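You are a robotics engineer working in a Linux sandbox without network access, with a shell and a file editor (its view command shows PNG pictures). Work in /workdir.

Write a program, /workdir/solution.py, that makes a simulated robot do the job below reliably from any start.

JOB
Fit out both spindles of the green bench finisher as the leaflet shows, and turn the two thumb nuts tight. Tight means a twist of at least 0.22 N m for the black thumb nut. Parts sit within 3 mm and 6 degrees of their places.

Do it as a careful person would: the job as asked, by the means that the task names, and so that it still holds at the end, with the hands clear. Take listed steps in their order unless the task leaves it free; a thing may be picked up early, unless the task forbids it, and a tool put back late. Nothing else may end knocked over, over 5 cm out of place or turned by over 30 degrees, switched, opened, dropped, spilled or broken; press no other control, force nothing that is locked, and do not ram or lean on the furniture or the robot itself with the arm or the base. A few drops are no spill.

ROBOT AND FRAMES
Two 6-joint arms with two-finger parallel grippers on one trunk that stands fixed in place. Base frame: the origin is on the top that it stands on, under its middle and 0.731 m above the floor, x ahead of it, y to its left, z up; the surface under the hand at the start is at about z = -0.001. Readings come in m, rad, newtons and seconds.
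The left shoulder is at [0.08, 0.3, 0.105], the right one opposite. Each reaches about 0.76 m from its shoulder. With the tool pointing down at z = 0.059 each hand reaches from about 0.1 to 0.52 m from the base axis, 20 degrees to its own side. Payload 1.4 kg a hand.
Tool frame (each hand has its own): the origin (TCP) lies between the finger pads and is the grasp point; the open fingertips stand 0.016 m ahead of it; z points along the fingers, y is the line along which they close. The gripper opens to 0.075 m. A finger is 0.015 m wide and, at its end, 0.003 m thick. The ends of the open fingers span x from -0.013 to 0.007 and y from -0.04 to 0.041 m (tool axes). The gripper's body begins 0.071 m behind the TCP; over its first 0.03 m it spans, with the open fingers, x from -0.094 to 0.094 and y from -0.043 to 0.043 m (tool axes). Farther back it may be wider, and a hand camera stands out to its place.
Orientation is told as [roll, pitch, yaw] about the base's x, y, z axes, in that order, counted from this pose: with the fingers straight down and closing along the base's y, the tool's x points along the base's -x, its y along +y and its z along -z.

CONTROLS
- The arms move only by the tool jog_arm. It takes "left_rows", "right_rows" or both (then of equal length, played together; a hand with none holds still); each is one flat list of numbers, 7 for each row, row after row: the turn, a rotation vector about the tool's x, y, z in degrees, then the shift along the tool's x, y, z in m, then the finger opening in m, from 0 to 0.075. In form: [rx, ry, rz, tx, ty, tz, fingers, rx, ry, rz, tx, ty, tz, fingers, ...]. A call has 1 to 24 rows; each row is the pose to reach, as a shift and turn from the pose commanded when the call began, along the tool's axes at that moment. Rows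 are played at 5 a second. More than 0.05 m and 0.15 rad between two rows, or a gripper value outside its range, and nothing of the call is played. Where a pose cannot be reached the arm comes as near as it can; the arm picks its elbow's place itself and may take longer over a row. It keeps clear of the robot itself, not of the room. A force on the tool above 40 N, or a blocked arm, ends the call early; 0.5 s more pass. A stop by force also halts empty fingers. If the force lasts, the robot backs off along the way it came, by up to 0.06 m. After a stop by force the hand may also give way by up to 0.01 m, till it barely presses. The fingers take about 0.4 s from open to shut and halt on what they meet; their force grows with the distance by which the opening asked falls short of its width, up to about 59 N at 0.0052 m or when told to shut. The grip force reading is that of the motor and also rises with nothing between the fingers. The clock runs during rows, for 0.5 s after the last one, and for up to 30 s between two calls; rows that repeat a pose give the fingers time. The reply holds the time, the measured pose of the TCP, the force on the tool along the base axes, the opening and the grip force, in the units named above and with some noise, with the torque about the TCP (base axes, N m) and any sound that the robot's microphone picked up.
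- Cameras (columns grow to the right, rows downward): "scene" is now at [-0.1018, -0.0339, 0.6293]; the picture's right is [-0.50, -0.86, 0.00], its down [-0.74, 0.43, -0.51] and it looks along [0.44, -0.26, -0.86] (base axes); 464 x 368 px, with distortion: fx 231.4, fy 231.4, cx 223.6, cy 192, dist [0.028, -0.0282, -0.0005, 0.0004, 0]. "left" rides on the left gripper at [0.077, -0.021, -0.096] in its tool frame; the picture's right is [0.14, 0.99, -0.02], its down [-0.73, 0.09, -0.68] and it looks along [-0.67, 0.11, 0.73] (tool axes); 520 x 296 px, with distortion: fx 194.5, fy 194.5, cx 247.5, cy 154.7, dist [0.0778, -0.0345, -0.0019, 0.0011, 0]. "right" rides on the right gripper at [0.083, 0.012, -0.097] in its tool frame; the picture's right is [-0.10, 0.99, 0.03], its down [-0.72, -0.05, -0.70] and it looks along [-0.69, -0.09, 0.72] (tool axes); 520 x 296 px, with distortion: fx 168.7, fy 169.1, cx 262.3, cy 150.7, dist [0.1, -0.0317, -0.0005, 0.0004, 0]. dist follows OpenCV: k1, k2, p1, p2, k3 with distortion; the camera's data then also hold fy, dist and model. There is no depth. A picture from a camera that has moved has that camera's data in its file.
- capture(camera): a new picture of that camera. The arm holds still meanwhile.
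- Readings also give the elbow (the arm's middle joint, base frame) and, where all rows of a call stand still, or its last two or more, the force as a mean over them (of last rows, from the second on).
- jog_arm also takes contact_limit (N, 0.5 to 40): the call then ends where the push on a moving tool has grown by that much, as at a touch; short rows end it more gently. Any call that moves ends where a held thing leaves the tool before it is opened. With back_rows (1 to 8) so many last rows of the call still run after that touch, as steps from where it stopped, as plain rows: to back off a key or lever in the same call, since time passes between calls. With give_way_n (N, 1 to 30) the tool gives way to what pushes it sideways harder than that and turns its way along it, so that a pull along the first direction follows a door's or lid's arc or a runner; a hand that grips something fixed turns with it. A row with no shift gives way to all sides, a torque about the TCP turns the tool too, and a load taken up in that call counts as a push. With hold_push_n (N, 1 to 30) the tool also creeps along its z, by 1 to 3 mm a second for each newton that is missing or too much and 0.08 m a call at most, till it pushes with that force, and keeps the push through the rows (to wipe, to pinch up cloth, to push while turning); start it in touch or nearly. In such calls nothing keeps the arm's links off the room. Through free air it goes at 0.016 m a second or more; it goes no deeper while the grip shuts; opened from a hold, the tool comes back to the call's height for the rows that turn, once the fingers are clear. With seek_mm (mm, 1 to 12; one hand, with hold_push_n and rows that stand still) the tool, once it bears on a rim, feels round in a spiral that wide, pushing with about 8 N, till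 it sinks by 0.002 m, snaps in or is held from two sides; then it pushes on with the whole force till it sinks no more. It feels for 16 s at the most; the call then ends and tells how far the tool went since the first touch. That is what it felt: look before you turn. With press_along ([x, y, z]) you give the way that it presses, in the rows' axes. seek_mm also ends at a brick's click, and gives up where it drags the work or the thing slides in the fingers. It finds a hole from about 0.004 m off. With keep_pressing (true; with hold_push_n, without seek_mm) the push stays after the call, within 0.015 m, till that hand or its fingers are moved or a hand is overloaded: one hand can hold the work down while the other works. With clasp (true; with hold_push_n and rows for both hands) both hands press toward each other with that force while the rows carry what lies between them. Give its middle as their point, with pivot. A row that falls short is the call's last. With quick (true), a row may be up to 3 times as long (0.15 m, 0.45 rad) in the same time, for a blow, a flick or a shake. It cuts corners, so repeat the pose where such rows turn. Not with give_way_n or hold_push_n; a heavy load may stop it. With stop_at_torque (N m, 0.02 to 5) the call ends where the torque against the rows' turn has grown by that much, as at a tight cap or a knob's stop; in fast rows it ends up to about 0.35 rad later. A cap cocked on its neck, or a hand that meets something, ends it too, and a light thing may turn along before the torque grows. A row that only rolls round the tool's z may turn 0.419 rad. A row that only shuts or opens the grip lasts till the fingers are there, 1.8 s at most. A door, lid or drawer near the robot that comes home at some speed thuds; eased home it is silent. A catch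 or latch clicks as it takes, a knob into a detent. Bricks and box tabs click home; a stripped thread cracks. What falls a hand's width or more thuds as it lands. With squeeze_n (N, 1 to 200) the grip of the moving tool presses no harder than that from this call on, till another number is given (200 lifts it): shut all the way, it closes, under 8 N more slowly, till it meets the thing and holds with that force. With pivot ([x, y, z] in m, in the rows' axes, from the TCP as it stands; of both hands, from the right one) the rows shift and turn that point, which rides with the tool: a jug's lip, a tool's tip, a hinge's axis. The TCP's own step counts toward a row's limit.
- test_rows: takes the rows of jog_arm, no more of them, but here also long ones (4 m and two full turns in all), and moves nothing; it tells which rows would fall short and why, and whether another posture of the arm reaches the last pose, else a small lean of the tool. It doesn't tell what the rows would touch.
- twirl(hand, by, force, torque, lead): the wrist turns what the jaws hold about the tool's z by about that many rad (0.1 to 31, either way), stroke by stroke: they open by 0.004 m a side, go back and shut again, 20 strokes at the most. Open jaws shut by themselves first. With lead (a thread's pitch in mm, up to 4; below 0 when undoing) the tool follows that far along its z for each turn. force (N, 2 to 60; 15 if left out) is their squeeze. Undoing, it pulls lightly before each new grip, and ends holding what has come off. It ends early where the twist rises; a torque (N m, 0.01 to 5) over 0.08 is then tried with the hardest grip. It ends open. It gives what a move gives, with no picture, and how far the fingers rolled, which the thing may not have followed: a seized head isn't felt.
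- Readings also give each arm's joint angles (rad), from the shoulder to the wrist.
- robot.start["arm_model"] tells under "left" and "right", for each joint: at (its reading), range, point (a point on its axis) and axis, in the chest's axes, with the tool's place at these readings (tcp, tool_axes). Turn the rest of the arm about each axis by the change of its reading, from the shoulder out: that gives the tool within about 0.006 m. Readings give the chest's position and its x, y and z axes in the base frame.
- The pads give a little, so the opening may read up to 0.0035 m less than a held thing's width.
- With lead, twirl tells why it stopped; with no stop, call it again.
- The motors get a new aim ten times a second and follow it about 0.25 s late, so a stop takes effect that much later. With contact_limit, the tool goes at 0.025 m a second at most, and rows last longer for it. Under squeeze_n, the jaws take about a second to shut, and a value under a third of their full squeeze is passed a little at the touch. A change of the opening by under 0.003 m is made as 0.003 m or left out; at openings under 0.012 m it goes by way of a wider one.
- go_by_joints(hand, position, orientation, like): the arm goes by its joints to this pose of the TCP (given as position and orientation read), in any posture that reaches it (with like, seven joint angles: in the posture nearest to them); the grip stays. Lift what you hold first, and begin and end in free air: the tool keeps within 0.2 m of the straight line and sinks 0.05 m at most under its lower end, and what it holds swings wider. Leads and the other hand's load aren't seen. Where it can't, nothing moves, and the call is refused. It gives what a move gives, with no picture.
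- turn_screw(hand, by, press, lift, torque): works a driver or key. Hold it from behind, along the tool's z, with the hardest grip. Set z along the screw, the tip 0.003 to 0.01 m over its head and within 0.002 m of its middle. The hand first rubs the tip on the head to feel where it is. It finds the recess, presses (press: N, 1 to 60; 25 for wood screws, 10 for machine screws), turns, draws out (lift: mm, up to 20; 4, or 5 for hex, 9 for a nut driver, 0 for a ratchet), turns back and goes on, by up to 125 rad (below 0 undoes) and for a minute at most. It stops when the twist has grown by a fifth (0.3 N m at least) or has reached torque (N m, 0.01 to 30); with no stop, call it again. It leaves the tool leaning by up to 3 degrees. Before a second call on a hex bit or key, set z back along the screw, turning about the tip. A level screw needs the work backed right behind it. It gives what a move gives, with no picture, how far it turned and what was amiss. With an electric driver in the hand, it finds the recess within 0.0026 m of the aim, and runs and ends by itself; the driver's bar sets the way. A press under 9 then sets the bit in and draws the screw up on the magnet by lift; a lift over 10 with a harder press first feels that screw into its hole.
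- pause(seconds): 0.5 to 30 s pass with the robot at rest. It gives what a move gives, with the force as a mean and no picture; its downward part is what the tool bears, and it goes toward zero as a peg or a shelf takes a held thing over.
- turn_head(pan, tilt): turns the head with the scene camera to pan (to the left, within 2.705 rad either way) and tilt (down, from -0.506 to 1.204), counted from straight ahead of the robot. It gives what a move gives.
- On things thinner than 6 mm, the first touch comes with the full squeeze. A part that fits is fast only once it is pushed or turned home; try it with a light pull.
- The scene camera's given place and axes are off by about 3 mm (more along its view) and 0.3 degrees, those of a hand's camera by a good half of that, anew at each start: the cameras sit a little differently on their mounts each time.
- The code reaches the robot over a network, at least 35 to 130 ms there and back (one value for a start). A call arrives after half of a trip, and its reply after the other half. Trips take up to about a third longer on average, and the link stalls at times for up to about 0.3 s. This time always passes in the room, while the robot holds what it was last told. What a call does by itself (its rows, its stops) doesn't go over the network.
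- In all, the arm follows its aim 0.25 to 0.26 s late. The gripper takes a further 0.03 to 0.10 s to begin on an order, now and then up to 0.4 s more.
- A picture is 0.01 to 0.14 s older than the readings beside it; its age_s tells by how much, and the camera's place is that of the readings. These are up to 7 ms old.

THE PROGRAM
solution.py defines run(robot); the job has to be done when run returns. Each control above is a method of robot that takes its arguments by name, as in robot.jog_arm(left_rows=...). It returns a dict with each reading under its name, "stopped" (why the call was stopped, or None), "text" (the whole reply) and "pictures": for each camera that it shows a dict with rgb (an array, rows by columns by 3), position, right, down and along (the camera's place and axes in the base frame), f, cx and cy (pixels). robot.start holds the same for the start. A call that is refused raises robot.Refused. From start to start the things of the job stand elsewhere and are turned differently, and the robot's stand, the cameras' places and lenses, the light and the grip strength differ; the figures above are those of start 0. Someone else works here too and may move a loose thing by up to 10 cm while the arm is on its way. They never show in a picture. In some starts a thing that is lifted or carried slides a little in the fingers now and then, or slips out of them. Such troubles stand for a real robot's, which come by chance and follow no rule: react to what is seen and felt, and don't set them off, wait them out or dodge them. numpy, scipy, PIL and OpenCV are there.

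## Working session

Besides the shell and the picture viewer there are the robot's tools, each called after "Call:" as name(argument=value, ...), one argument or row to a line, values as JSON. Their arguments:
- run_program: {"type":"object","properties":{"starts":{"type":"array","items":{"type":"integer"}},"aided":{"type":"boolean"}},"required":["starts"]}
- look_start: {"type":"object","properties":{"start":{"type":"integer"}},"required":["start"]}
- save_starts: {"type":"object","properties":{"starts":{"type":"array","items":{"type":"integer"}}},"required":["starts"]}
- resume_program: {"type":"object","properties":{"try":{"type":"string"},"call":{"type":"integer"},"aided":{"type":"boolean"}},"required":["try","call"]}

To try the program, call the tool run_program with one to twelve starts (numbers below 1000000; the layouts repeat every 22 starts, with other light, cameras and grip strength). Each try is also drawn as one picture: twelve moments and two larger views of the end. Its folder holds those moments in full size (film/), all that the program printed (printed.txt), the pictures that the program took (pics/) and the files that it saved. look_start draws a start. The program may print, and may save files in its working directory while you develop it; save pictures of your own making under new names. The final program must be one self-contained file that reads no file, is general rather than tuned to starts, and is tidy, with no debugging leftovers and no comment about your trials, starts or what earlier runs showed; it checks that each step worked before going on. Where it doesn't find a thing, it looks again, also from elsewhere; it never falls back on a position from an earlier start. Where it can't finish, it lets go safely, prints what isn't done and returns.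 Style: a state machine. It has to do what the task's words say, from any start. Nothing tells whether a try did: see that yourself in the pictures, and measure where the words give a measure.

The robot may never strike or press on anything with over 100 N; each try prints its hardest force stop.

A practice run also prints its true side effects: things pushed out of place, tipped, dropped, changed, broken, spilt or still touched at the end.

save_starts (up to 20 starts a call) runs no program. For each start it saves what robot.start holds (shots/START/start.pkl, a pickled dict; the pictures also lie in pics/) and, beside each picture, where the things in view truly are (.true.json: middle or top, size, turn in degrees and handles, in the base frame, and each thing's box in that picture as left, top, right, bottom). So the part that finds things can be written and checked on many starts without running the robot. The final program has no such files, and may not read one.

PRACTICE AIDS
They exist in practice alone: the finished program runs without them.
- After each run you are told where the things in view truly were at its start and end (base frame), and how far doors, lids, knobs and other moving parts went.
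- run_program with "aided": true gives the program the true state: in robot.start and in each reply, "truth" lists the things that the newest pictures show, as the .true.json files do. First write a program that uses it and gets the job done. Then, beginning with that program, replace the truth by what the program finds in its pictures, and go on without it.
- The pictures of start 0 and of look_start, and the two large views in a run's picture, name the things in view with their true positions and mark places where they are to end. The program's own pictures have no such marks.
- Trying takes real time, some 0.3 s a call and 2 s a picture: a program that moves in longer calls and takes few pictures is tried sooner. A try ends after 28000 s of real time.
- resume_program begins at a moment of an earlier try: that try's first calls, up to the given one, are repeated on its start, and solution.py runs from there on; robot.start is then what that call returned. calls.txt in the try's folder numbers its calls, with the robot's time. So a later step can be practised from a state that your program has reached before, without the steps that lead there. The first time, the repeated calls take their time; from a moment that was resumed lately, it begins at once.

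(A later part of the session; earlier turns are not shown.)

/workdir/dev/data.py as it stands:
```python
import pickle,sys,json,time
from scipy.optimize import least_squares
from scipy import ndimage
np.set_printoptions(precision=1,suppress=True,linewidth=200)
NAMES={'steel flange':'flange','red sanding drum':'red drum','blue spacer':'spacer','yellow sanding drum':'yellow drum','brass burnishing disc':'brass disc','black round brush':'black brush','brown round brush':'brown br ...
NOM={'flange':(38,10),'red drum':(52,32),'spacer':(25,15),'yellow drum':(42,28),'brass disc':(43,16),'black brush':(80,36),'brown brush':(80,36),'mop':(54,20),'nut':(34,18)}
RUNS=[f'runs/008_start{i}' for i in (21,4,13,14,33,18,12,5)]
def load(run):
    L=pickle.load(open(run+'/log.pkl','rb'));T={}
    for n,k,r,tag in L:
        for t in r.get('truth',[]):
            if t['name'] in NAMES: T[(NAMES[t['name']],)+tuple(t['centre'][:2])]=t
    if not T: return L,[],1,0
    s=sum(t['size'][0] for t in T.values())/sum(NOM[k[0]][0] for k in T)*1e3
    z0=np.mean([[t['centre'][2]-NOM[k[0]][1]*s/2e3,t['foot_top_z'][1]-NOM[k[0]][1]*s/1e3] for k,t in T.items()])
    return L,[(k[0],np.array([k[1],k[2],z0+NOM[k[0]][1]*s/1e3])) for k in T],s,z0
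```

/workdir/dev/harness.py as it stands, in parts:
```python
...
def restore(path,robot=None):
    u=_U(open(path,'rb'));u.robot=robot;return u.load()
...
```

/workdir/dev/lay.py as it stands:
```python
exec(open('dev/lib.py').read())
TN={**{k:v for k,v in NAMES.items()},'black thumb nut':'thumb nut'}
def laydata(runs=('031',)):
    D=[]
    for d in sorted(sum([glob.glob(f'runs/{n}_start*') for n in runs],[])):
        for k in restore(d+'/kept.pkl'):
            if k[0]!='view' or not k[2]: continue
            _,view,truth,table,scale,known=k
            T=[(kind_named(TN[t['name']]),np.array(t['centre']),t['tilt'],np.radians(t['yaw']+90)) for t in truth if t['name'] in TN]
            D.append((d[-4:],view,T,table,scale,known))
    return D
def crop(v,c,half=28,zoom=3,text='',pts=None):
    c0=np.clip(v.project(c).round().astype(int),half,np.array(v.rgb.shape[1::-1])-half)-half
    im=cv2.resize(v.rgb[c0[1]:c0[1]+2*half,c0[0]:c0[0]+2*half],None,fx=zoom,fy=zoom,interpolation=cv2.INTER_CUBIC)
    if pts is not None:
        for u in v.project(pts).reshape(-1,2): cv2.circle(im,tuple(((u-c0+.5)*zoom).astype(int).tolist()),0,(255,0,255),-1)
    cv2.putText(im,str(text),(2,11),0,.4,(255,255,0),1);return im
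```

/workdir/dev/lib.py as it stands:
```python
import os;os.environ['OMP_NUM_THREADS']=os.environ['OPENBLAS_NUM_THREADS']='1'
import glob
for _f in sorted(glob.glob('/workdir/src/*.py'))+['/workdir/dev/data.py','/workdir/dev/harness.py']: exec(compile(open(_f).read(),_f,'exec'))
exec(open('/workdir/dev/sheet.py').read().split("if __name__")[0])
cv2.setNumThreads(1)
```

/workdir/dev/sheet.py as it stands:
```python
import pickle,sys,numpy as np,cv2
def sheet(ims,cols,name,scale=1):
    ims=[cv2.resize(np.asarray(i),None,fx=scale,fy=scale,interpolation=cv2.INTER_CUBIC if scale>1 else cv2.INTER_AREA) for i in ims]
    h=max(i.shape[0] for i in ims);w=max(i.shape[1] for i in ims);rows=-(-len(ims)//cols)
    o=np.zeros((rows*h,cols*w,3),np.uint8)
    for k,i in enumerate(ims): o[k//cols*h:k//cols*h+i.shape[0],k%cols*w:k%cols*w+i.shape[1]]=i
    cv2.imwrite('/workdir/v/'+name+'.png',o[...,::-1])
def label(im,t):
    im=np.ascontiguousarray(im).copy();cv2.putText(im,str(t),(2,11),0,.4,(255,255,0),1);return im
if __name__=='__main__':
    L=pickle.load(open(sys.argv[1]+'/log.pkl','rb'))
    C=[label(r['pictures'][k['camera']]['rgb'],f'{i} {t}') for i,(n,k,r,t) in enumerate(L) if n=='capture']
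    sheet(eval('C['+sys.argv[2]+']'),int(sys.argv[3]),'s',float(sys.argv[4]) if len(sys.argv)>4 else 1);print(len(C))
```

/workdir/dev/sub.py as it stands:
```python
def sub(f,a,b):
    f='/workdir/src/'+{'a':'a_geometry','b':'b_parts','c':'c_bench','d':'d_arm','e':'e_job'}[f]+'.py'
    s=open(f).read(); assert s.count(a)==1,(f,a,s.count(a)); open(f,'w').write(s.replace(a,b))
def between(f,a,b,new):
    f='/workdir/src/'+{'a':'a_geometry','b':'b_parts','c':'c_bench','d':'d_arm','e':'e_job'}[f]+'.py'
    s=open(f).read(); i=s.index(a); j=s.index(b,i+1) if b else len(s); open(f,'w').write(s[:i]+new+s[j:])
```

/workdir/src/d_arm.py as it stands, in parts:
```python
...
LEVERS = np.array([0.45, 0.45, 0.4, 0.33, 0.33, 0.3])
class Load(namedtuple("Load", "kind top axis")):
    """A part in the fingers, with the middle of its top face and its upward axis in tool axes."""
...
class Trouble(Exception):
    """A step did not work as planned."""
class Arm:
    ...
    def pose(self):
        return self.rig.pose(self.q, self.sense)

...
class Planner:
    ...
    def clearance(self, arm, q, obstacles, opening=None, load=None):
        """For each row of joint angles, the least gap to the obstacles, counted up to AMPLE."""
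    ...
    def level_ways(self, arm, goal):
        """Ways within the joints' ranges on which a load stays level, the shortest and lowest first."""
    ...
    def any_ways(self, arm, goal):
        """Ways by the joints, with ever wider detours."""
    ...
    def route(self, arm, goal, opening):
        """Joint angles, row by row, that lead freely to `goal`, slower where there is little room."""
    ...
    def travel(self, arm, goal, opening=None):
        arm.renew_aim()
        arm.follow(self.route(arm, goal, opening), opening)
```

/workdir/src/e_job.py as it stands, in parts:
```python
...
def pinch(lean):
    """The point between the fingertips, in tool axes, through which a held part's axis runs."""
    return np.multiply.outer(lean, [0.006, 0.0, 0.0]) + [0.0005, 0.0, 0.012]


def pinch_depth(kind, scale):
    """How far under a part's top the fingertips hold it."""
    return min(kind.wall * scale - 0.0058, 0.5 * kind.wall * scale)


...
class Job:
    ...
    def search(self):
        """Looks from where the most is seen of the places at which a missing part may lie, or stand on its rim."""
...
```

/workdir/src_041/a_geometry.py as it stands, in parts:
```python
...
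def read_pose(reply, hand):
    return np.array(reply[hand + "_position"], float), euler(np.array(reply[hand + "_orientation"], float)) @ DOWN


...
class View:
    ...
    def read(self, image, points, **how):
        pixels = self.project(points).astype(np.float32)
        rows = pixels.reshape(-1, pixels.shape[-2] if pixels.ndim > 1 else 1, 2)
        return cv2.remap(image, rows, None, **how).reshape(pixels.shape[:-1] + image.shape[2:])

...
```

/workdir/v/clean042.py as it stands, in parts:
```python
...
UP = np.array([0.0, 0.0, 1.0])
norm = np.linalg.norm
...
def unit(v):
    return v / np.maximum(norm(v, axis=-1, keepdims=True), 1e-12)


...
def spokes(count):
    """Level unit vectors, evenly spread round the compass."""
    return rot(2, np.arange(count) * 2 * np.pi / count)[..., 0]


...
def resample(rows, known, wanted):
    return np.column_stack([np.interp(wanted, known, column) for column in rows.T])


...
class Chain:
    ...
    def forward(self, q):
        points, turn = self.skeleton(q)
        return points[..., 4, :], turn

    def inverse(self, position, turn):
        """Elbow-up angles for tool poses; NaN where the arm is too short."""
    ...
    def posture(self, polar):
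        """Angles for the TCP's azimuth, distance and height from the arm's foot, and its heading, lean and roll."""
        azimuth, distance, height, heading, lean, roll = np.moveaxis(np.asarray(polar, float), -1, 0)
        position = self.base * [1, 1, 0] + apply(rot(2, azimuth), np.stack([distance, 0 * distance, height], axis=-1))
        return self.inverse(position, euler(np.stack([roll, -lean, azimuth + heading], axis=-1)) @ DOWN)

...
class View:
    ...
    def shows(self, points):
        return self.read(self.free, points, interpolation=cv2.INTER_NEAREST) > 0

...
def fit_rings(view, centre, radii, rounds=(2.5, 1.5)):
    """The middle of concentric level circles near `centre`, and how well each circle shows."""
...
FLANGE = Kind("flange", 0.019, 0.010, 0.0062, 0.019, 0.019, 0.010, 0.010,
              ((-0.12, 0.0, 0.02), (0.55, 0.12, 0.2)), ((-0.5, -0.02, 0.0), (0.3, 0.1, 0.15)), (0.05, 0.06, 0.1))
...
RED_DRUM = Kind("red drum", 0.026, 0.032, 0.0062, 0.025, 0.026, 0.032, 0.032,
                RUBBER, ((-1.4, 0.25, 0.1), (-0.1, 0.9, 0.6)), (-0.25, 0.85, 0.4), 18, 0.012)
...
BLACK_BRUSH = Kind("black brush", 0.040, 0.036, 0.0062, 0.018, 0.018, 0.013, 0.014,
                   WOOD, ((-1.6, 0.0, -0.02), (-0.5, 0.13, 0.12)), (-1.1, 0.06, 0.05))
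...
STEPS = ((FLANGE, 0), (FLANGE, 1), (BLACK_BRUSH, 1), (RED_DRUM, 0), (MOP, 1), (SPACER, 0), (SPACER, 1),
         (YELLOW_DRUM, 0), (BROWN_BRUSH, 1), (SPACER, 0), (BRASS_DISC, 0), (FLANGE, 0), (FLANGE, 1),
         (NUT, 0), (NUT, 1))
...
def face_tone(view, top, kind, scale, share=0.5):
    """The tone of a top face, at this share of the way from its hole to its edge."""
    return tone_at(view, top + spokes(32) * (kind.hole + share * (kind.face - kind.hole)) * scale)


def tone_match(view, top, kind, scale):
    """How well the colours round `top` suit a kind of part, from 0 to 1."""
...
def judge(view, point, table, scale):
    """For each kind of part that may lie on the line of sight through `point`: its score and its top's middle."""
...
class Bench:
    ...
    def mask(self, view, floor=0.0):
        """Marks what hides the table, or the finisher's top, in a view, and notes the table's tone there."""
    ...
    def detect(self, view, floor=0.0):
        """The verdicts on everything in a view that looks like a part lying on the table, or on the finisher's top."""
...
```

View /workdir/v/a.png

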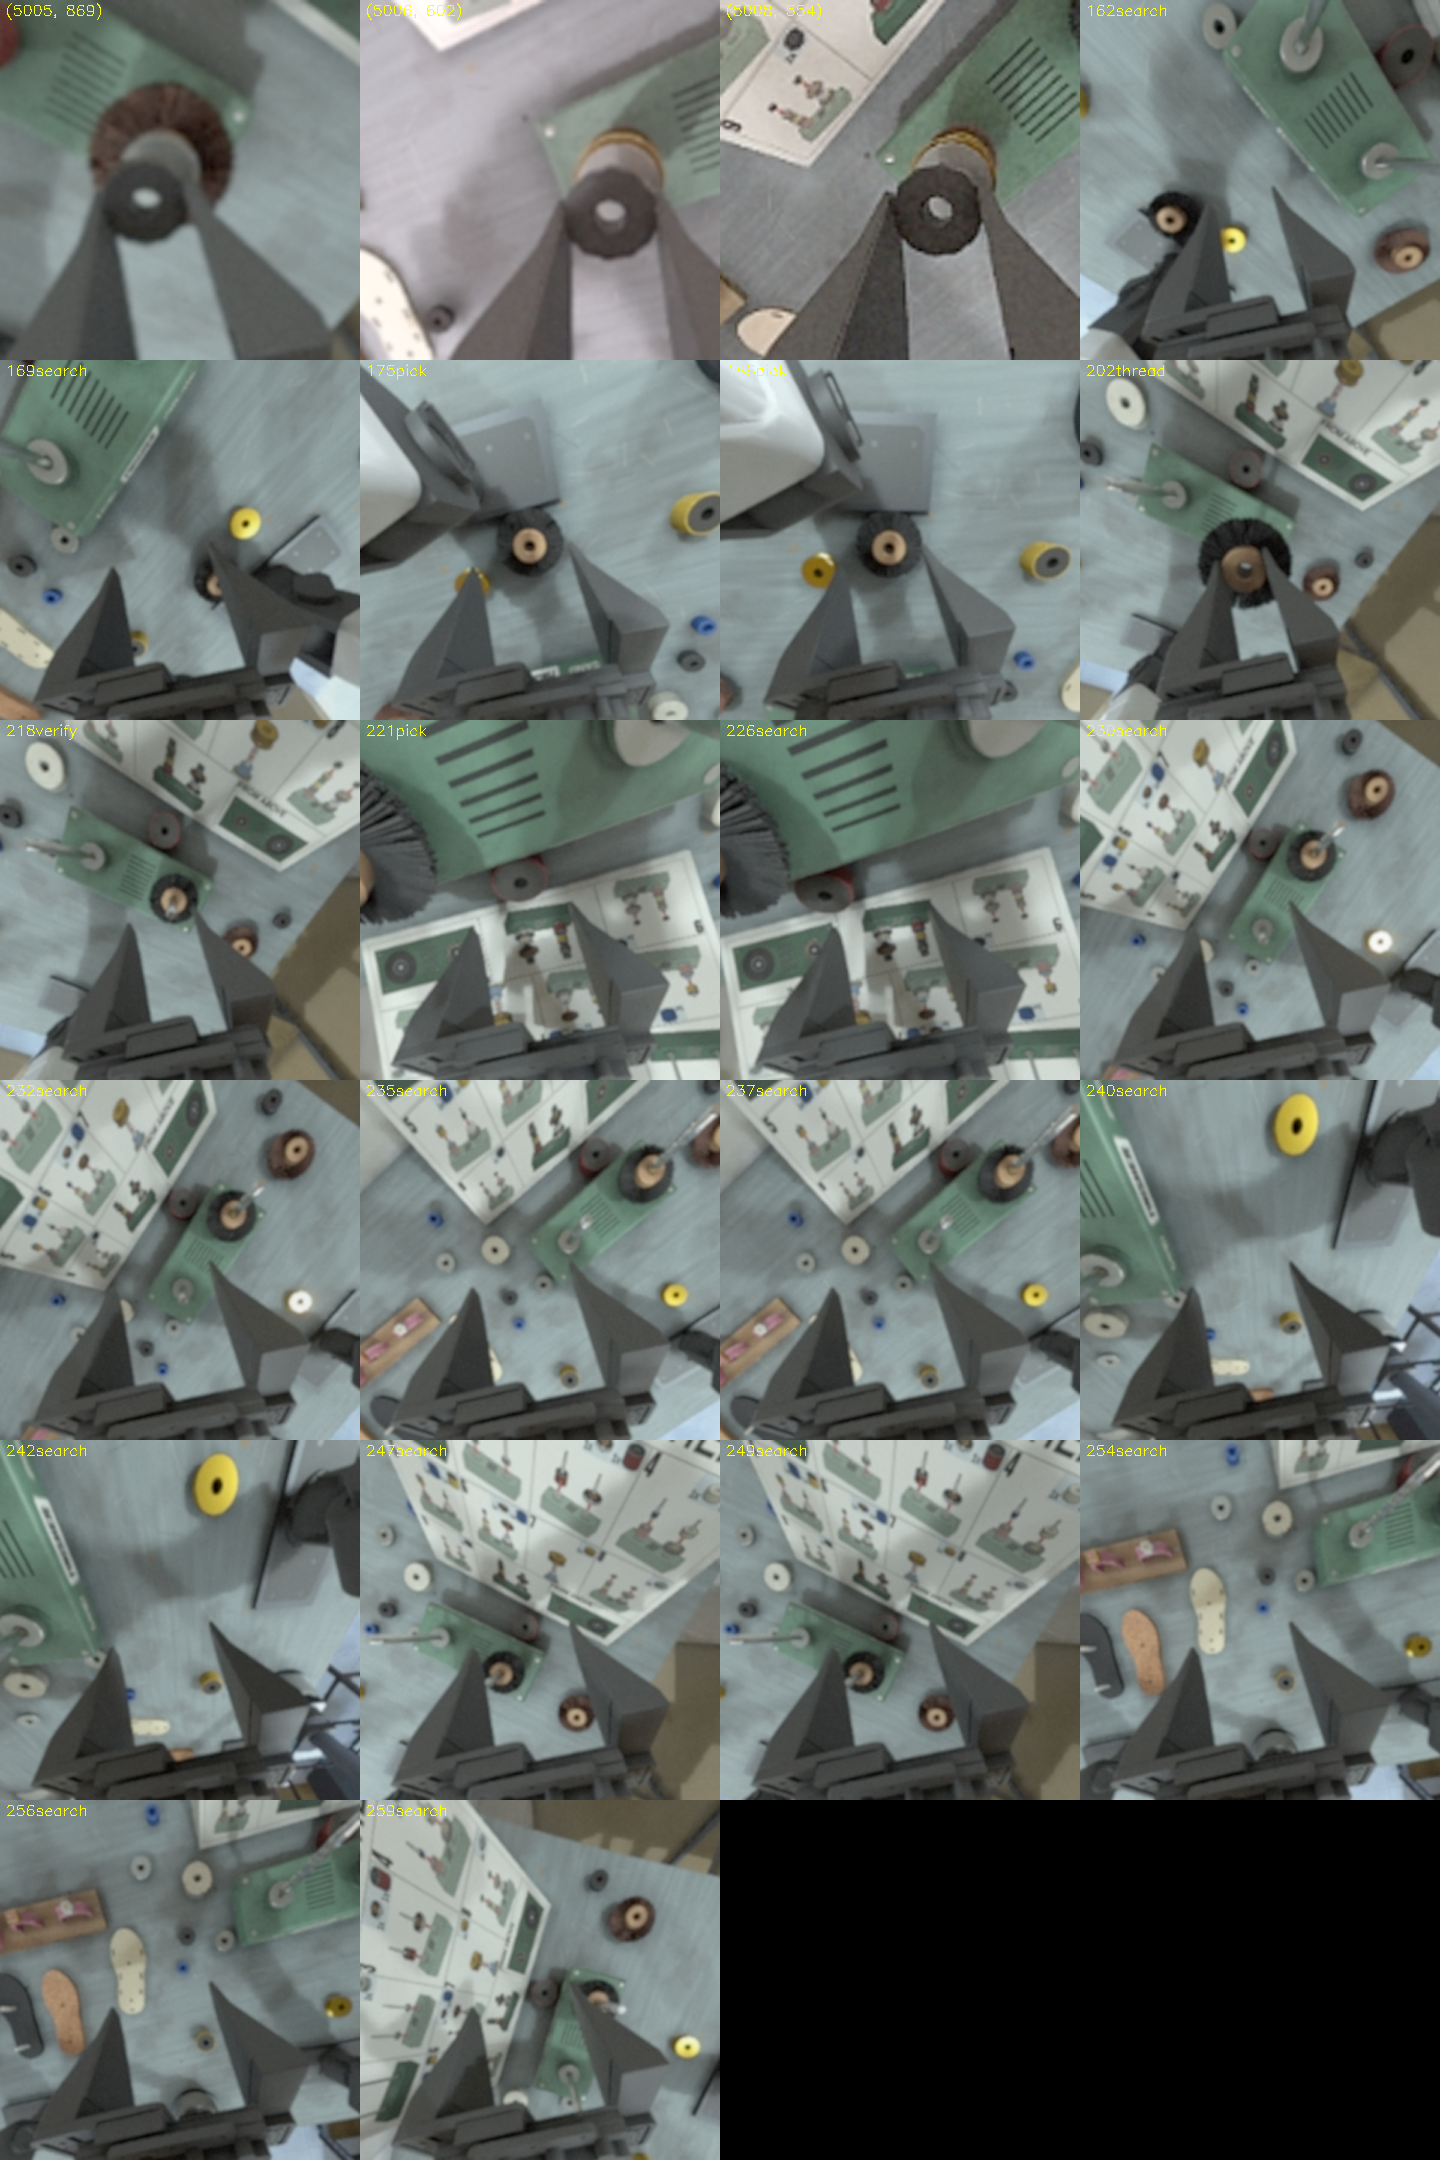

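```bash
cd /workdir; cat > dev/t75.py <<'E'
exec(open('dev/lib.py').read())
H=[]
for d in sorted(glob.glob('runs/04[123]_start*')):
    L=pickle.load(open(d+'/log.pkl','rb'))
    t0=0;h=0;rows=0
    for i,(n,k,r,t) in enumerate(L):
        if n!='jog_arm': continue
        hand='right' if 'right_rows' in k else 'left'
        if t=='pick' and k.get('squeeze_n'): t0=r['clock'];h=0;rows=0
        if t in('carry','set_down') and 'travel' in r['_fn']:
            j=i-1
            while hand+'_position' not in L[j][2]: j-=1
            p,R=read_pose(L[j][2],hand)
            P=p+np.array(k[hand+'_rows']).reshape(-1,7)[:,3:6]@R.T
            h=max(h,P[:,2].max());rows+=len(P)
            j=i+1
            while L[j][0]=='test_rows': j+=1
            if 'travel' not in L[j][2]['_fn']: H.append((t=='carry',h,rows))
        if t in('pick','carry','set_down','thread','slide_down') and k[hand+'_rows'][-1]==0 and r[hand+'_width']<.005: print(d[-4:],i,t,r['_fn'][-4],'dt',round(r['clock']-t0,1),'z',round(r[hand+'_position'][2],3),(r['stopped'] or '')[:18])
H=np.array(H)
for c in(0,1): print(c,(H[:,0]==c).sum(),np.percentile(H[H[:,0]==c][:,1:],[10,50,75,90,97,100],axis=0).T.round(3).tolist())
E
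python dev/t75.py; grep -n "def posture" -B3 -A32 src/a_geometry.py
```

```text
4002 56 pick drive dt 0.0 z 0.011 
4003 84 pick back_out dt 2.5 z 0.08 stopped in row 6 (
4007 253 pick drive dt 0.0 z 0.015 
4008 84 pick drive dt 0.0 z 0.022 
4010 134 pick drive dt 0.0 z 0.031 
4011 49 pick back_out dt 2.9 z 0.087 stopped in row 6 (
4011 86 pick drive dt 0.0 z 0.016 
4011 144 pick back_out dt 2.4 z 0.081 stopped in row 6 (
4013 101 pick drive dt 0.0 z 0.019 
4015 144 pick drive dt 0.0 z 0.029 
4016 118 pick back_out dt 2.6 z 0.106 stopped in row 6 (
4019 453 set_down travel dt 6.5 z 0.093 stopped in row 9 (
4021 254 pick drive dt 0.0 z 0.012 
4022 56 pick back_out dt 2.6 z 0.076 stopped in row 5 (
4022 311 pick drive dt 0.0 z 0.012 
5001 78 pick drive dt 0.0 z 0.014 
5005 156 carry travel dt 6.9 z 0.147 stopped in row 5 (
5010 477 carry travel dt 11.5 z 0.355 stopped in row 24 
5011 117 pick drive dt 0.0 z 0.033 
5011 462 pick back_out dt 3.3 z 0.086 stopped in row 7 (
0 124 [[0.068, 0.086, 0.135, 0.291, 0.415, 0.733], [9.0, 21.0, 29.0, 36.7, 61.86, 91.0]]
1 512 [[0.216, 0.236, 0.268, 0.321, 0.382, 0.502], [15.0, 24.0, 40.0, 48.0, 54.0, 64.0]]
162-        shoulder = np.arctan2(out, high) - np.arctan2(fore * np.sin(elbow), upper + fore * np.cos(elbow))
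163-        return np.stack([azimuth, shoulder, elbow, pitch - shoulder - elbow, yaw, roll], axis=-1)
164-
165:    def posture(self, polar):
166-        """Angles for the TCP's azimuth, distance and height from the arm's foot, and its heading, lean and roll."""
167-        azimuth, distance, height, heading, lean, roll = np.moveaxis(np.asarray(polar, float), -1, 0)
168-        position = self.base * [1, 1, 0] + apply(rot(2, azimuth), np.stack([distance, 0 * distance, height], axis=-1))
169-        return self.inverse(position, euler(np.stack([roll, -lean, azimuth + heading], axis=-1)) @ DOWN)
170-
171-    def polar(self, q):
172-        position, turn = self.forward(q)
173-        x, y = (position - self.base)[:2]
174-        roll, pitch, heading = Rotation.from_matrix(rot(2, -np.arctan2(y, x)) @ turn @ DOWN).as_euler("xyz")
175-        return np.array([np.arctan2(y, x), np.hypot(x, y), position[2], heading, -pitch, roll])
176-
177-    def slack(self, q):
178-        """The least distance of the joints from their stops; negative where out of reach."""
179-        return np.nan_to_num(np.minimum(q - self.low, self.high - q).min(axis=-1), nan=-9.0)
180-
181-
182-class Rig:
183-    """An arm with the fitted errors of its readings: where its tool and its camera truly are."""
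184-
185-    # Expected sizes of: joint offsets, sag under weight, backlash, gain, and the poses of base, tool and camera.
186-    SPREAD = np.array([[0.02, 0.02, 0.04, 0.05, 0.04, 0.04], [1e-6, 0.04, 0.06, 0.08, 0.06, 1e-6],
187-                       [0.003] + [0.001] * 5, [0.006] * 6, [0.01, 0.004, 0.006, 0.006, 0.02, 0.006],
188-                       [0.002] * 3 + [0.004] * 3, [0.0008] * 3 + [0.003] * 3])
189-
190-    def __init__(self, start, hand):
191-        self.chain = Chain(start, hand)
192-        view = View(hand, start["pictures"][hand])
193-        position, turn = read_pose(start, hand)
194-        self.eye, self.eye_axes = turn.T @ (view.position - position), turn.T @ view.axes
195-        self.errors = np.zeros_like(self.SPREAD)
196-
197-    def pose(self, q, sense=0.0, errors=None):
```

```bash
cd /workdir; cat > dev/t76.py <<'E'
exec(open('dev/lib.py').read())
import re,time
H=[]
for d in sorted(glob.glob('runs/04[12]_start*'))[int(sys.argv[1])::2]:
    L=pickle.load(open(d+'/log.pkl','rb'))
    job=restore(sorted(glob.glob(d+'/job*.pkl'),key=lambda f:int(re.findall(r'job(\d+)',f)[0]))[-1])
    b=job.bench;b.stacks=([],[]);done=0
    for i,(n,k,r,t) in enumerate(L):
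        if n=='capture' and t=='verify': b.stacks[STEPS[done][1]].append(STEPS[done][0]);done+=1
        if n!='jog_arm': continue
        hand='right' if 'right_rows' in k else 'left';arm=job.arms[hand]
        q=arm.chain.inverse(*read_pose(r,hand))
        if t=='pick': q0=q
        if t in('carry','set_down') and 'travel' in r['_fn'] and not r['stopped']:
            j=i+1
            while L[j][0]=='test_rows': j+=1
            if 'travel' in L[j][2]['_fn']: continue
            kind=STEPS[done][0];arm.q=q0;turn=arm.pose()[1];ax=unit(UP@turn*[1,0,1])
            arm.load=Load(kind,pinch(-.4)+ax*pinch_depth(kind,b.scale),ax);arm.width=2*kind.grip
            t0=time.time()
            try: P=arm.chain.forward(job.planner.route(arm,q,None))[0]
            except Trouble: print('none',d,i);continue
            H.append((t=='carry',P[:,2].max(),len(P),P[:,2].sum(),time.time()-t0))
H=np.array(H)
for c in(0,1): print(c,(H[:,0]==c).sum(),np.percentile(H[H[:,0]==c][:,1:],[50,75,90,97,100],axis=0).T.round(2).tolist(),H[H[:,0]==c].mean(0).round(3).tolist())
E
python dev/t76.py 0 & python dev/t76.py 1; wait
```

```text
0 38 [[0.09, 0.1, 0.24, 0.35, 0.46], [19.5, 24.75, 34.3, 37.78, 41.0], [1.49, 2.16, 3.85, 8.14, 8.99], [0.06, 0.86, 3.61, 4.69, 5.57]] [0.0, 0.124, 20.211, 2.138, 0.965]
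1 167 [[0.24, 0.28, 0.32, 0.36, 0.56], [22.0, 35.0, 47.0, 54.0, 65.0], [3.97, 6.58, 10.79, 13.45, 17.47], [0.81, 1.89, 2.89, 3.6, 4.58]] [1.0, 0.257, 26.964, 5.388, 1.201]
0 44 [[0.09, 0.13, 0.35, 0.46, 0.5], [17.5, 27.25, 34.7, 49.13, 62.0], [1.34, 2.81, 8.31, 12.28, 14.76], [0.06, 0.98, 3.23, 4.89, 5.24]] [0.0, 0.149, 20.386, 2.931, 0.956]
1 180 [[0.25, 0.3, 0.35, 0.41, 0.57], [23.5, 40.0, 49.0, 54.0, 65.0], [4.64, 8.05, 11.7, 14.52, 26.43], [0.86, 1.95, 2.78, 4.03, 5.41]] [1.0, 0.273, 28.928, 6.171, 1.235]
```

```bash
cd /workdir; python - <<'E'
exec(open('/workdir/dev/sub.py').read())
between('d','    def level_ways(','    def any_ways(','''    def level_ways(self, arm, goal, known=None):
        """Ways within the joints' ranges on which a load stays level, the shortest and lowest first.

        They scatter widely round the straight way, or closely round a `known` one.
        """
        first, last, count = arm.chain.polar(arm.q), arm.chain.polar(goal), 1500 if known is None else 200
        if known is None:
            shares = np.sort(np.clip(self.random.uniform(-0.5, 1.5, (count, 3, 3)), 0, 1), axis=1)
            vias = first + shares[..., [0, 0, 1, 2, 0, 0]] * (last - first)
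            detours = self.random.normal([0, -0.01, 0.04, 0, 0, 0], [0.25, 0.06, 0.04, 0.2, 0, 0], (count, 3, 6))
        else:
            vias = np.array([arm.chain.polar(q) for q in known[8::8]])
            detours = self.random.normal([0, 0, -0.025, 0, 0, 0], [0.12, 0.025, 0.025, 0.25, 0, 0], (count, 3, 6))
        vias = vias + detours * np.linspace(0, 1, count)[:, None, None]
        corners = np.concatenate([0 * vias[:, :1] + first, vias, 0 * vias[:, :1] + last], axis=1)
        polar = np.linspace(corners[:, :-1], corners[:, 1:], 8, axis=2).reshape(count, -1, 6)
        ways = arm.chain.posture(polar)
        slack = arm.chain.slack(ways)
        good = slack.min(axis=1) >= min(0.02, slack[0, 0], slack[0, -1]) - 0.005
        cost = np.sum(norm(np.diff(ways[good], axis=1) * LEVERS, axis=2) * (0.03 + polar[good, 1:, 2] ** 2), axis=1)
        return ways[good][np.argsort(cost)[:400]]

''')
between('d','    def route(','    def travel(','''    def first_free(self, arm, ways, opening, margin):
        """The first way that keeps its margin, and its rows of joint angles, which are shorter where there is little room."""
        obstacles, ends = self.obstacles(arm), None
        for way in ways:
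            if ends is None:
                ends = self.clearance(arm, way[[0, -1]], obstacles, opening, arm.load) - 0.003
            lengths = np.cumsum(norm(np.diff(way, axis=0, prepend=way[:1]) * LEVERS, axis=1) + 1e-6)
            along = np.linspace(0, lengths[-1], int(lengths[-1] / 0.015) + 3)
            path = resample(way, lengths, along)
            wanted = np.minimum(margin, np.minimum(ends[0] + 0.08 * along, ends[1] + 0.08 * along[::-1]))
            if (self.clearance(arm, path[::5], obstacles, opening, arm.load) >= wanted[::5]).all():
                room = self.clearance(arm, path, obstacles, opening, arm.load)
                if (room >= wanted).all():
                    pace = np.clip(2 * ndimage.minimum_filter1d(room, 5), 0.012, 0.032 if arm.load else 0.045)
                    rows = np.cumsum(np.diff(along, prepend=0) / pace)
                    return way, resample(path, rows, np.linspace(0, rows[-1], int(rows[-1]) + 2)[1:])
        return None

    def route(self, arm, goal, opening):
        """Joint angles, row by row, that lead freely to `goal`; a load is carried no higher than it has to be."""
        for ways, margin in itertools.product([self.level_ways, self.any_ways][not arm.load:], (0.022, 0.012)):
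            found = self.first_free(arm, ways(arm, goal), opening, margin)
            if found:
                for _ in range(6 if ways == self.level_ways else 0):
                    found = self.first_free(arm, ways(arm, goal, found[0]), opening, margin) or found
                return found[1]
        raise Trouble("no free way for the arm")

''')
E
python dev/t76.py 0 & python dev/t76.py 1; wait
```

```text
0 38 [[0.08, 0.1, 0.24, 0.29, 0.35], [21.0, 25.0, 28.9, 36.67, 41.0], [1.13, 1.89, 4.35, 5.31, 8.3], [0.24, 2.22, 3.6, 4.83, 5.72]] [0.0, 0.118, 20.316, 1.837, 1.205]
1 167 [[0.24, 0.26, 0.31, 0.37, 0.39], [22.0, 35.0, 47.4, 52.0, 56.0], [3.62, 6.06, 9.95, 13.03, 14.9], [1.76, 2.87, 3.86, 4.71, 5.45]] [1.0, 0.252, 26.383, 5.017, 1.904]
0 44 [[0.09, 0.12, 0.31, 0.42, 0.5], [18.0, 28.5, 36.1, 40.55, 50.0], [1.06, 2.48, 7.04, 10.7, 11.76], [0.28, 1.58, 2.92, 4.64, 4.73]] [0.0, 0.142, 20.182, 2.528, 1.072]
1 180 [[0.25, 0.29, 0.34, 0.39, 0.54], [24.0, 40.0, 46.0, 54.0, 62.0], [4.21, 8.31, 11.32, 14.84, 26.69], [1.79, 2.89, 3.66, 5.13, 6.41]] [1.0, 0.268, 28.25, 5.89, 1.87]
```

```bash
cd /workdir; sed -e "s/try: P=arm.chain.forward(job.planner.route(arm,q,None))\[0\]/try: Q=job.planner.route(arm,q,None);P=arm.chain.forward(Q)[0]/" -e "s/^            H.append(.*/&\n            if P[:,2].max()>.33:\n                W=job.planner.level_ways(arm,q);print(d[-4:],i,t,kind.name,len(W),bool(job.planner.first_free(arm,W,None,.022)),bool(job.planner.first_free(arm,W,None,.012)),'zmax',P[:,2].max().round(2),*[arm.chain.polar(x)[:5].round(2).tolist() for x in(q0,Q[P[:,2].argmax()],q)])/" dev/t76.py > dev/t77.py; python dev/t77.py 1
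```

```text
4002 230 carry mop 0 False False zmax 0.33 [0.64, 0.54, 0.09, 2.15, -0.43] [0.12, 0.27, 0.33, -0.92, 0.5] [-0.1, 0.33, 0.22, -2.16, -0.33]
4002 284 carry spacer 0 False False zmax 0.46 [0.55, 0.42, 0.08, 1.4, -0.41] [-0.08, 0.25, 0.46, -1.83, -0.41] [-0.09, 0.33, 0.22, -2.17, -0.33]
4004 48 set_down flange 400 False False zmax 0.35 [-0.17, 0.44, 0.08, 0.43, 0.35] [0.15, 0.29, 0.35, 0.85, 0.86] [0.78, 0.27, 0.08, 0.04, 0.35]
4004 527 carry thumb nut 400 False True zmax 0.34 [-0.44, 0.36, 0.09, -2.2, -0.38] [0.2, 0.37, 0.34, -1.66, -0.24] [0.31, 0.34, 0.23, -2.19, -0.38]
4004 684 carry thumb nut 400 False False zmax 0.34 [1.06, 0.33, 0.1, -2.17, -0.4] [0.73, 0.32, 0.34, -1.84, -0.21] [-0.11, 0.34, 0.23, -2.17, -0.38]
4006 435 carry brass disc 0 False False zmax 0.38 [0.79, 0.46, 0.08, 2.18, -0.35] [0.85, 0.27, 0.38, -1.62, -0.24] [0.51, 0.32, 0.22, -2.25, -0.35]
4006 708 carry thumb nut 0 False False zmax 0.37 [0.92, 0.4, 0.09, 2.11, -0.41] [0.15, 0.21, 0.37, -1.91, -0.29] [0.07, 0.29, 0.22, -2.31, -0.4]
4008 334 carry yellow drum 0 False False zmax 0.37 [0.69, 0.44, 0.09, -1.79, -0.48] [0.15, 0.33, 0.37, 1.95, -0.47] [0.16, 0.36, 0.22, 2.25, -0.43]
4008 416 carry spacer 0 False False zmax 0.4 [-0.51, 0.39, 0.08, -2.25, -0.42] [-0.03, 0.23, 0.4, -0.63, 0.86] [0.16, 0.36, 0.21, 2.24, -0.4]
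4013 534 carry flange 1 False False zmax 0.34 [0.63, 0.33, 0.09, 2.24, -0.36] [-0.16, 0.32, 0.34, -1.76, -0.35] [-0.27, 0.36, 0.21, -2.21, -0.38]
4015 549 carry flange 400 False False zmax 0.39 [0.89, 0.36, 0.08, -2.19, -0.37] [0.11, 0.24, 0.39, -1.99, -0.49] [-0.15, 0.33, 0.21, -2.16, -0.35]
4015 567 carry thumb nut 0 False False zmax 0.34 [-0.59, 0.47, 0.08, 2.06, -0.41] [0.19, 0.32, 0.34, -1.84, -0.27] [0.28, 0.34, 0.21, -2.19, -0.37]
4015 734 carry thumb nut 0 False False zmax 0.41 [0.7, 0.4, 0.08, 2.17, -0.39] [-0.02, 0.25, 0.41, -1.46, 0.34] [-0.15, 0.33, 0.21, -2.16, -0.37]
4017 577 carry brass disc 354 False True zmax 0.39 [0.71, 0.41, 0.08, -2.21, -0.43] [0.31, 0.32, 0.39, -2.02, -0.63] [0.22, 0.33, 0.23, -2.28, -0.41]
0 38 [[0.08, 0.1, 0.26, 0.29, 0.35], [21.5, 25.0, 31.0, 37.56, 41.0], [1.11, 2.04, 4.75, 5.34, 8.3], [0.25, 2.09, 3.68, 4.94, 6.1]] [0.0, 0.122, 20.553, 1.945, 1.234]
1 167 [[0.24, 0.27, 0.32, 0.38, 0.46], [22.0, 35.0, 48.4, 52.02, 57.0], [3.74, 6.1, 10.09, 13.03, 16.38], [1.86, 3.0, 4.05, 4.79, 6.27]] [1.0, 0.254, 26.593, 5.116, 1.971]
```

```bash
cd /workdir; python - <<'E'
exec(open('/workdir/dev/sub.py').read())
s=open('/workdir/src_041/d_arm.py').read()
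between('d','    def level_ways(','    def any_ways(',s[s.index('    def level_ways('):s.index('    def any_ways(')])
between('d','    def first_free(','    def travel(','''    def easier_ways(self, arm, known):
        """Ways near a known one that are shorter, or carry the load lower or more level; the best first."""
        shares = np.linspace(0, 1, len(known))
        bumps = np.sin(np.pi * np.outer(shares, [1, 2, 3]))
        sag = np.linspace(known[0], known[-1], len(known)) - known
        changes = bumps @ self.random.normal(0, 0.1, (200, 3, 6)) + sag * self.random.uniform(0, 0.6, (200, 1, 6))
        ways = known + changes * np.linspace(0, 1, 200)[:, None, None]
        ways[:, 1:-1] = np.clip(ways[:, 1:-1], arm.chain.low + 0.02, arm.chain.high - 0.02)
        position, turn = arm.chain.forward(ways[:, 1:])
        risk = 0.1 + position[..., 2] ** 2 - 0.08 * (turn @ arm.load.axis)[..., 2]
        order = np.argsort(np.sum(norm(np.diff(ways, axis=1) * LEVERS, axis=2) * risk, axis=1))
        return ways[order[:order.argmin()]]

    def first_free(self, arm, ways, goal, opening, margin):
        """The first of these ways that keeps its margin, as rows of joint angles that are shorter where there is little room."""
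        obstacles = self.obstacles(arm)
        ends = self.clearance(arm, np.array([arm.q, goal]), obstacles, opening, arm.load) - 0.003
        for corners in ways:
            lengths = np.cumsum(norm(np.diff(corners, axis=0, prepend=corners[:1]) * LEVERS, axis=1) + 1e-6)
            along = np.linspace(0, lengths[-1], int(lengths[-1] / 0.015) + 3)
            path = resample(corners, lengths, along)
            wanted = np.minimum(margin, np.minimum(ends[0] + 0.08 * along, ends[1] + 0.08 * along[::-1]))
            if (self.clearance(arm, path[::5], obstacles, opening, arm.load) >= wanted[::5]).all():
                room = self.clearance(arm, path, obstacles, opening, arm.load)
                if (room >= wanted).all():
                    pace = np.clip(2 * ndimage.minimum_filter1d(room, 5), 0.012, 0.032 if arm.load else 0.045)
                    rows = np.cumsum(np.diff(along, prepend=0) / pace)
                    return list(resample(path, rows, np.linspace(0, rows[-1], int(rows[-1]) + 2)))
        return []

    def route(self, arm, goal, opening):
        """Joint angles, row by row, that lead freely to `goal`; a load is carried no higher than it has to be."""
        for ways, margin in itertools.product([self.level_ways, self.any_ways][not arm.load:], (0.022, 0.012)):
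            rows = self.first_free(arm, ways(arm, goal), goal, opening, margin)
            if rows:
                for _ in range(8 if arm.load else 0):
                    rows = self.first_free(arm, self.easier_ways(arm, np.array(rows)), goal, opening, margin) or rows
                return rows[1:]
        raise Trouble("no free way for the arm")

''')
E
sed -i -e "s/try: P=arm.chain.forward(job.planner.route(arm,q,None))\[0\]/try: P,T=arm.chain.forward(np.array(job.planner.route(arm,q,None)))/" -e "s/P\[:,2\].sum(),/P[:,2].sum(),np.arccos((T@ax)[:,2].min()),/" dev/t76.py
python dev/t76.py 0 & python dev/t76.py 1; wait
```

```text
Still running in the background as job /tmp/bash_jobs.1000/c548e22efd63 (pid 8874).
```

```bash
J=/tmp/bash_jobs.1000/c548e22efd63; for i in $(seq 100); do [ -f $J/rc ] && break; sleep 5; done; cat $J/stdout $J/stderr $J/rc
```

```text
0 38 [[0.08, 0.1, 0.17, 0.19, 0.25], [19.0, 24.0, 26.3, 30.78, 35.0], [0.93, 1.58, 2.62, 3.57, 4.47], [0.14, 0.19, 0.23, 0.43, 1.18], [0.38, 2.51, 6.03, 8.17, 9.81]] [0.0, 0.102, 18.5, 1.284, 0.173, 1.806]
1 167 [[0.23, 0.24, 0.25, 0.25, 0.27], [20.0, 33.0, 44.4, 48.0, 51.0], [3.28, 4.6, 6.28, 7.46, 8.29], [0.21, 0.3, 0.43, 0.61, 0.81], [2.82, 4.1, 5.56, 6.65, 7.97]] [1.0, 0.231, 24.808, 3.756, 0.232, 3.15]
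0 44 [[0.09, 0.12, 0.16, 0.2, 0.21], [17.5, 23.25, 29.4, 34.71, 44.0], [0.96, 1.71, 2.74, 3.97, 5.13], [0.11, 0.16, 0.27, 0.37, 0.69], [0.35, 2.36, 5.06, 8.71, 9.26]] [0.0, 0.103, 17.75, 1.364, 0.144, 1.713]
1 180 [[0.24, 0.25, 0.26, 0.27, 0.29], [22.5, 37.25, 44.0, 47.0, 50.0], [3.71, 5.29, 6.61, 8.24, 9.79], [0.19, 0.35, 0.51, 0.73, 1.07], [3.16, 4.36, 5.71, 7.3, 10.85]] [1.0, 0.239, 26.244, 4.17, 0.261, 3.44]
0
```

```bash
cd /workdir; python - <<'E'
exec(open('/workdir/dev/sub.py').read())
sub('d','''        risk = 0.1 + position[..., 2] ** 2 - 0.08 * (turn @ arm.load.axis)[..., 2]
''','''        height, upright = position[..., 2], (turn @ arm.load.axis)[..., 2]
        risk = 0.1 + height ** 2 + 5 * np.maximum(0.085 - height, 0) - 0.08 * upright
''')
sub('d','''self.easier_ways(arm, np.array(rows)), goal, opening, margin) or rows''','''self.easier_ways(arm, np.array(rows)), goal, opening, 0.022) or rows''')
sub('d','''"""Ways near a known one that are shorter, or carry the load lower or more level; the best first."""''','''"""Ways near a known one that are shorter, or keep the load more level or just over the parts; the best first."""''')
E
sed -i -e "s/P\[:,2\].sum(),/P[:,2].sum(),-P[:,2].min(),/" -e "s/\[int(sys.argv\[1\])::2\]/[int(sys.argv[1])::6]/" dev/t76.py
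python dev/t76.py 0 & python dev/t76.py 1; wait
```

```text
0 14 [[0.11, 0.12, 0.13, 0.14, 0.15], [19.0, 23.75, 26.1, 28.83, 30.0], [1.81, 2.29, 2.44, 2.57, 2.62], [-0.08, -0.07, -0.07, -0.06, -0.06], [0.1, 0.15, 0.18, 0.79, 1.18], [0.26, 0.91, 4.31, 5.57, 6.03]] [0.0, 0.11, 17.5, 1.668, -0.077, 0.181, 1.226]
1 62 [[0.23, 0.24, 0.25, 0.25, 0.26], [19.0, 31.75, 44.9, 47.17, 49.0], [3.19, 4.56, 6.68, 7.61, 8.29], [-0.09, -0.09, -0.08, -0.08, -0.08], [0.16, 0.3, 0.51, 0.62, 0.81], [2.38, 3.3, 4.76, 6.29, 6.84]] [1.0, 0.229, 24.258, 3.814, -0.092, 0.23, 2.669]
0 15 [[0.11, 0.11, 0.13, 0.14, 0.14], [20.0, 24.0, 32.0, 38.64, 42.0], [2.19, 2.35, 2.87, 3.48, 3.85], [-0.08, -0.08, -0.07, -0.07, -0.06], [0.09, 0.14, 0.27, 0.63, 0.87], [0.32, 0.86, 3.71, 4.76, 5.49]] [0.0, 0.107, 20.467, 1.943, -0.079, 0.155, 1.137]
1 60 [[0.24, 0.26, 0.27, 0.27, 0.28], [20.5, 38.0, 45.0, 49.0, 50.0], [3.66, 5.53, 7.15, 8.68, 9.82], [-0.09, -0.09, -0.08, -0.08, -0.08], [0.21, 0.39, 0.52, 0.76, 1.08], [2.71, 3.6, 4.96, 6.93, 8.78]] [1.0, 0.245, 25.817, 4.302, -0.095, 0.276, 2.92]
```

```bash
cd /workdir; cat > dev/t78.py <<'E'
exec(open('dev/lay.py').read())
job=restore('runs/043_start5005/job1027.pkl');b=job.bench
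b.stacks=([FLANGE],[FLANGE,BLACK_BRUSH])
top=np.array([.4758,-.3335,b.table+.032*b.scale]);ims=[]
for k in restore('runs/043_start5005/kept.pkl'):
    if k[0]=='rim' and k[2]==RED_DRUM:
        v=k[1];v.free=v.free*0+1;b.mask(v)
        if not v.shows(top[None])[0]: print('hidden');continue
        t2,(h,f)=fit_rings(v,top,np.array([RED_DRUM.hole,RED_DRUM.face])*b.scale)
        print(round(unit(v.position-top)[2],2),'shown',v.shows(top+spokes(16)*.025).mean(),'hole',round(h,2),'face',round(f,2),'tone',round(tone_match(v,t2,RED_DRUM,b.scale),2),face_tone(v,t2,RED_DRUM,b.scale).round(2).tolist(),{a.name:round(s[0],2) for a,s in judge(v,top,b.table,b.scale).items()},[(a.name) for a,t,_ in b.detect(v) if norm(t-top)<.03])
        ims.append(crop(v,top,pts=t2+spokes(12)*.025*b.scale,zoom=4))
cv2.imwrite('v/a.png',np.hstack(ims)[...,::-1])
E
python dev/t78.py
```

```text
0.94 shown 1.0 hole 0.68 face 0.31 tone 0.98 [-0.6399999856948853, 0.10999999940395355, 0.10000000149011612] {'flange': np.float64(0.15), 'red drum': np.float64(0.4), 'yellow drum': np.float64(0.05), 'thumb nut': np.float64(0.12)} ['red drum']
0.85 shown 1.0 hole 0.74 face 0.27 tone 1.0 [-0.7400000095367432, 0.10000000149011612, 0.10000000149011612] {'flange': np.float64(0.06), 'red drum': np.float64(0.39), 'yellow drum': np.float64(0.06), 'thumb nut': np.float64(0.06)} ['red drum']
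hidden
0.98 shown 1.0 hole 0.67 face 0.14 tone 1.0 [-0.8799999952316284, 0.10999999940395355, 0.10000000149011612] {'flange': np.float64(0.06), 'red drum': np.float64(0.25), 'yellow drum': np.float64(0.02), 'black brush': np.float64(0.01), 'thumb nut': np.float64(0.1)} []
hidden
1.0 shown 1.0 hole 0.74 face 0.18 tone 0.97 [-0.4699999988079071, 0.07000000029802322, 0.07999999821186066] {'flange': np.float64(0.11), 'red drum': np.float64(0.29), 'yellow drum': np.float64(0.07), 'mop': np.float64(0.07), 'thumb nut': np.float64(0.04)} []
0.62 shown 0.25 hole 0.33 face 0.11 tone 0.94 [-0.6100000143051147, 0.11999999731779099, 0.11999999731779099] {'flange': np.float64(0.01), 'red drum': np.float64(0.15), 'yellow drum': np.float64(0.03), 'thumb nut': np.float64(0.01)} []
hidden
0.93 shown 1.0 hole 0.79 face 0.23 tone 1.0 [-0.5699999928474426, 0.09000000357627869, 0.10000000149011612] {'flange': np.float64(0.11), 'red drum': np.float64(0.36), 'yellow drum': np.float64(0.03), 'thumb nut': np.float64(0.11)} ['red drum']
```

View /workdir/v/a.png

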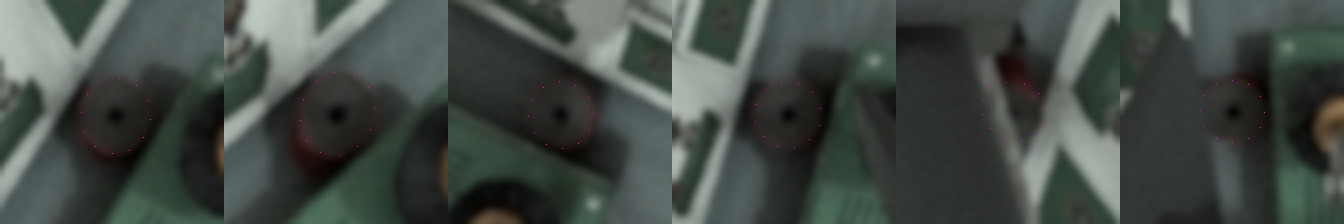

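```bash
cd /workdir; cat > dev/t79.py <<'E'
import re,glob,numpy as np
for grp in (('038','039','040'),('041','042','043')):
  X=[]
  for d in sorted(sum([glob.glob(f'runs/{n}_start*') for n in grp],[])):
    kind=None
    for l in open(d+'/out.txt'):
        m=re.search(r'plan ([a-z ]+) \[.*\] (\w+) (\S+)',l)
        if m: kind=m[1];lean=float(m[3]);first=True
        if '  load' in l and kind=='thumb nut' and first:
            first=False
            a,b=(np.array(x.split(),float) for x in re.findall(r'\[([^\]]*)\]',l)[:2])
            up=np.array([-np.sin(lean),0,-np.cos(lean)]);p=np.array([6*lean+.5,0,12])
            X.append(((b-a)@up,(b-p)@up-9))
  X=np.array(X);print(grp,len(X),X[np.argsort(X[:,0])][:16].round(1).tolist(),X.mean(0),X.std(0))
E
python dev/t79.py; cat dev/x_flip.py
```

```text
('038', '039', '040') 28 [[-10.1, -8.5], [-10.1, -10.0], [-10.0, -7.0], [-10.0, -8.2], [-10.0, -7.3], [-10.0, -9.6], [-10.0, -9.4], [-8.1, -7.4], [-8.1, -7.4], [-8.0, -6.0], [-8.0, -7.5], [-8.0, -8.6], [-8.0, -5.5], [-4.0, -3.9], [-2.0, -2.5], [-2.0, -2.1]] [-4.64491915 -3.75809087] [4.39276899 4.23578406]
('041', '042', '043') 70 [[-10.0, -8.5], [-6.1, -2.8], [-6.0, -3.5], [-4.0, -2.2], [-3.9, -2.5], [-2.1, 0.6], [-2.1, -0.7], [-2.1, -1.6], [-2.0, -1.3], [-2.0, -0.3], [-2.0, -1.1], [-2.0, -0.2], [-2.0, -3.2], [-2.0, -2.4], [-2.0, -1.3], [-2.0, -0.5]] [-0.63114337  0.38757514] [2.18228647 2.30434768]
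def tilt_near(job,p):
    for _,_,r,_ in job.robot.log[::-1]:
        for t in r.get('truth',[]):
            if 'nut' in t['name'] and norm(np.array(t['centre'][:2])-p[:2])<.015: return t['tilt']
    return -1
def step(job,state):
    job.robot.tag=state.__name__
    try: return state()
    except (Trouble,ValueError,job.robot.Refused) as t:
        SUM.append(f'({job.robot.n} {str(t)[:40]})');return job.react(state,t)
def flip_nuts(job):
    robot=job.robot;rng=np.random.default_rng(1);S=job.strategist;arm=S.fitter;bench=job.bench
    for n in range(6):
        nuts=bench.loose(NUT)[:2]
        if any(tilt_near(job,p.pose)>150 for p in nuts): SUM.append(f'FLIPPED after {n}');break
        job.change_arm(arm)
        g=max((S.plan_grasp(arm,p,[-0.55,-0.6]) for p in nuts),key=lambda g:g.merit)
        if g.room<.005: SUM.append('no nut in reach');break
        job.grasp=g;kind=NUT;S.tried=[]
        try:
            if job.pick()==job.choose: continue
            places=lattice(np.arange(.16,.4,.02),np.arange(-.55,.0,.02),[bench.table]).reshape(-1,3);rng.shuffle(places)
            room=np.min([o.distance(places) for o in job.planner.obstacles(arm)],axis=0)
            for place in places[room>kind.radius+.04][:60]:
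                spot=S.plan_grasp(arm,Part(place,kind),[0.8])
                if spot.room>.006: break
            mid=arm.load.top-arm.load.axis*kind.height*bench.scale/2
            place=bench.locate(spot.part,UP*kind.radius)
            at=lambda d: arm.reach(mid,place+np.multiply.outer(d,UP),spot.turn)
            job.planner.travel(arm,at(.06));arm.follow(at([.04,.02,.01,.003]));job.way_out=at(APPROACH);job.let_go();job.back_out();SUM.append(f'stood {tilt_near(job,place)}')
        except (Trouble,robot.Refused) as e:
            SUM.append('!inj '+str(e)[:30]);state=job.recover()
        else: job.lose(place);state=job.choose
        while state and not(state==job.choose and not job.missing) and state!=job.leave:
            if state==job.choose and not job.to_topple(): state=job.search
            state=step(job,state)
    job.picks=job.troubles=0
    _P(open(f'job{robot.n}.pkl','wb')).dump(job);SUM.append(f'ck {robot.n}')
DONE=[]
def stop(job):
    if len(job.steps_left)==2 and not DONE: DONE.append(1);flip_nuts(job)
    return job.troubles>8 and DONE
def run(robot): drive(robot,stop=stop)
```

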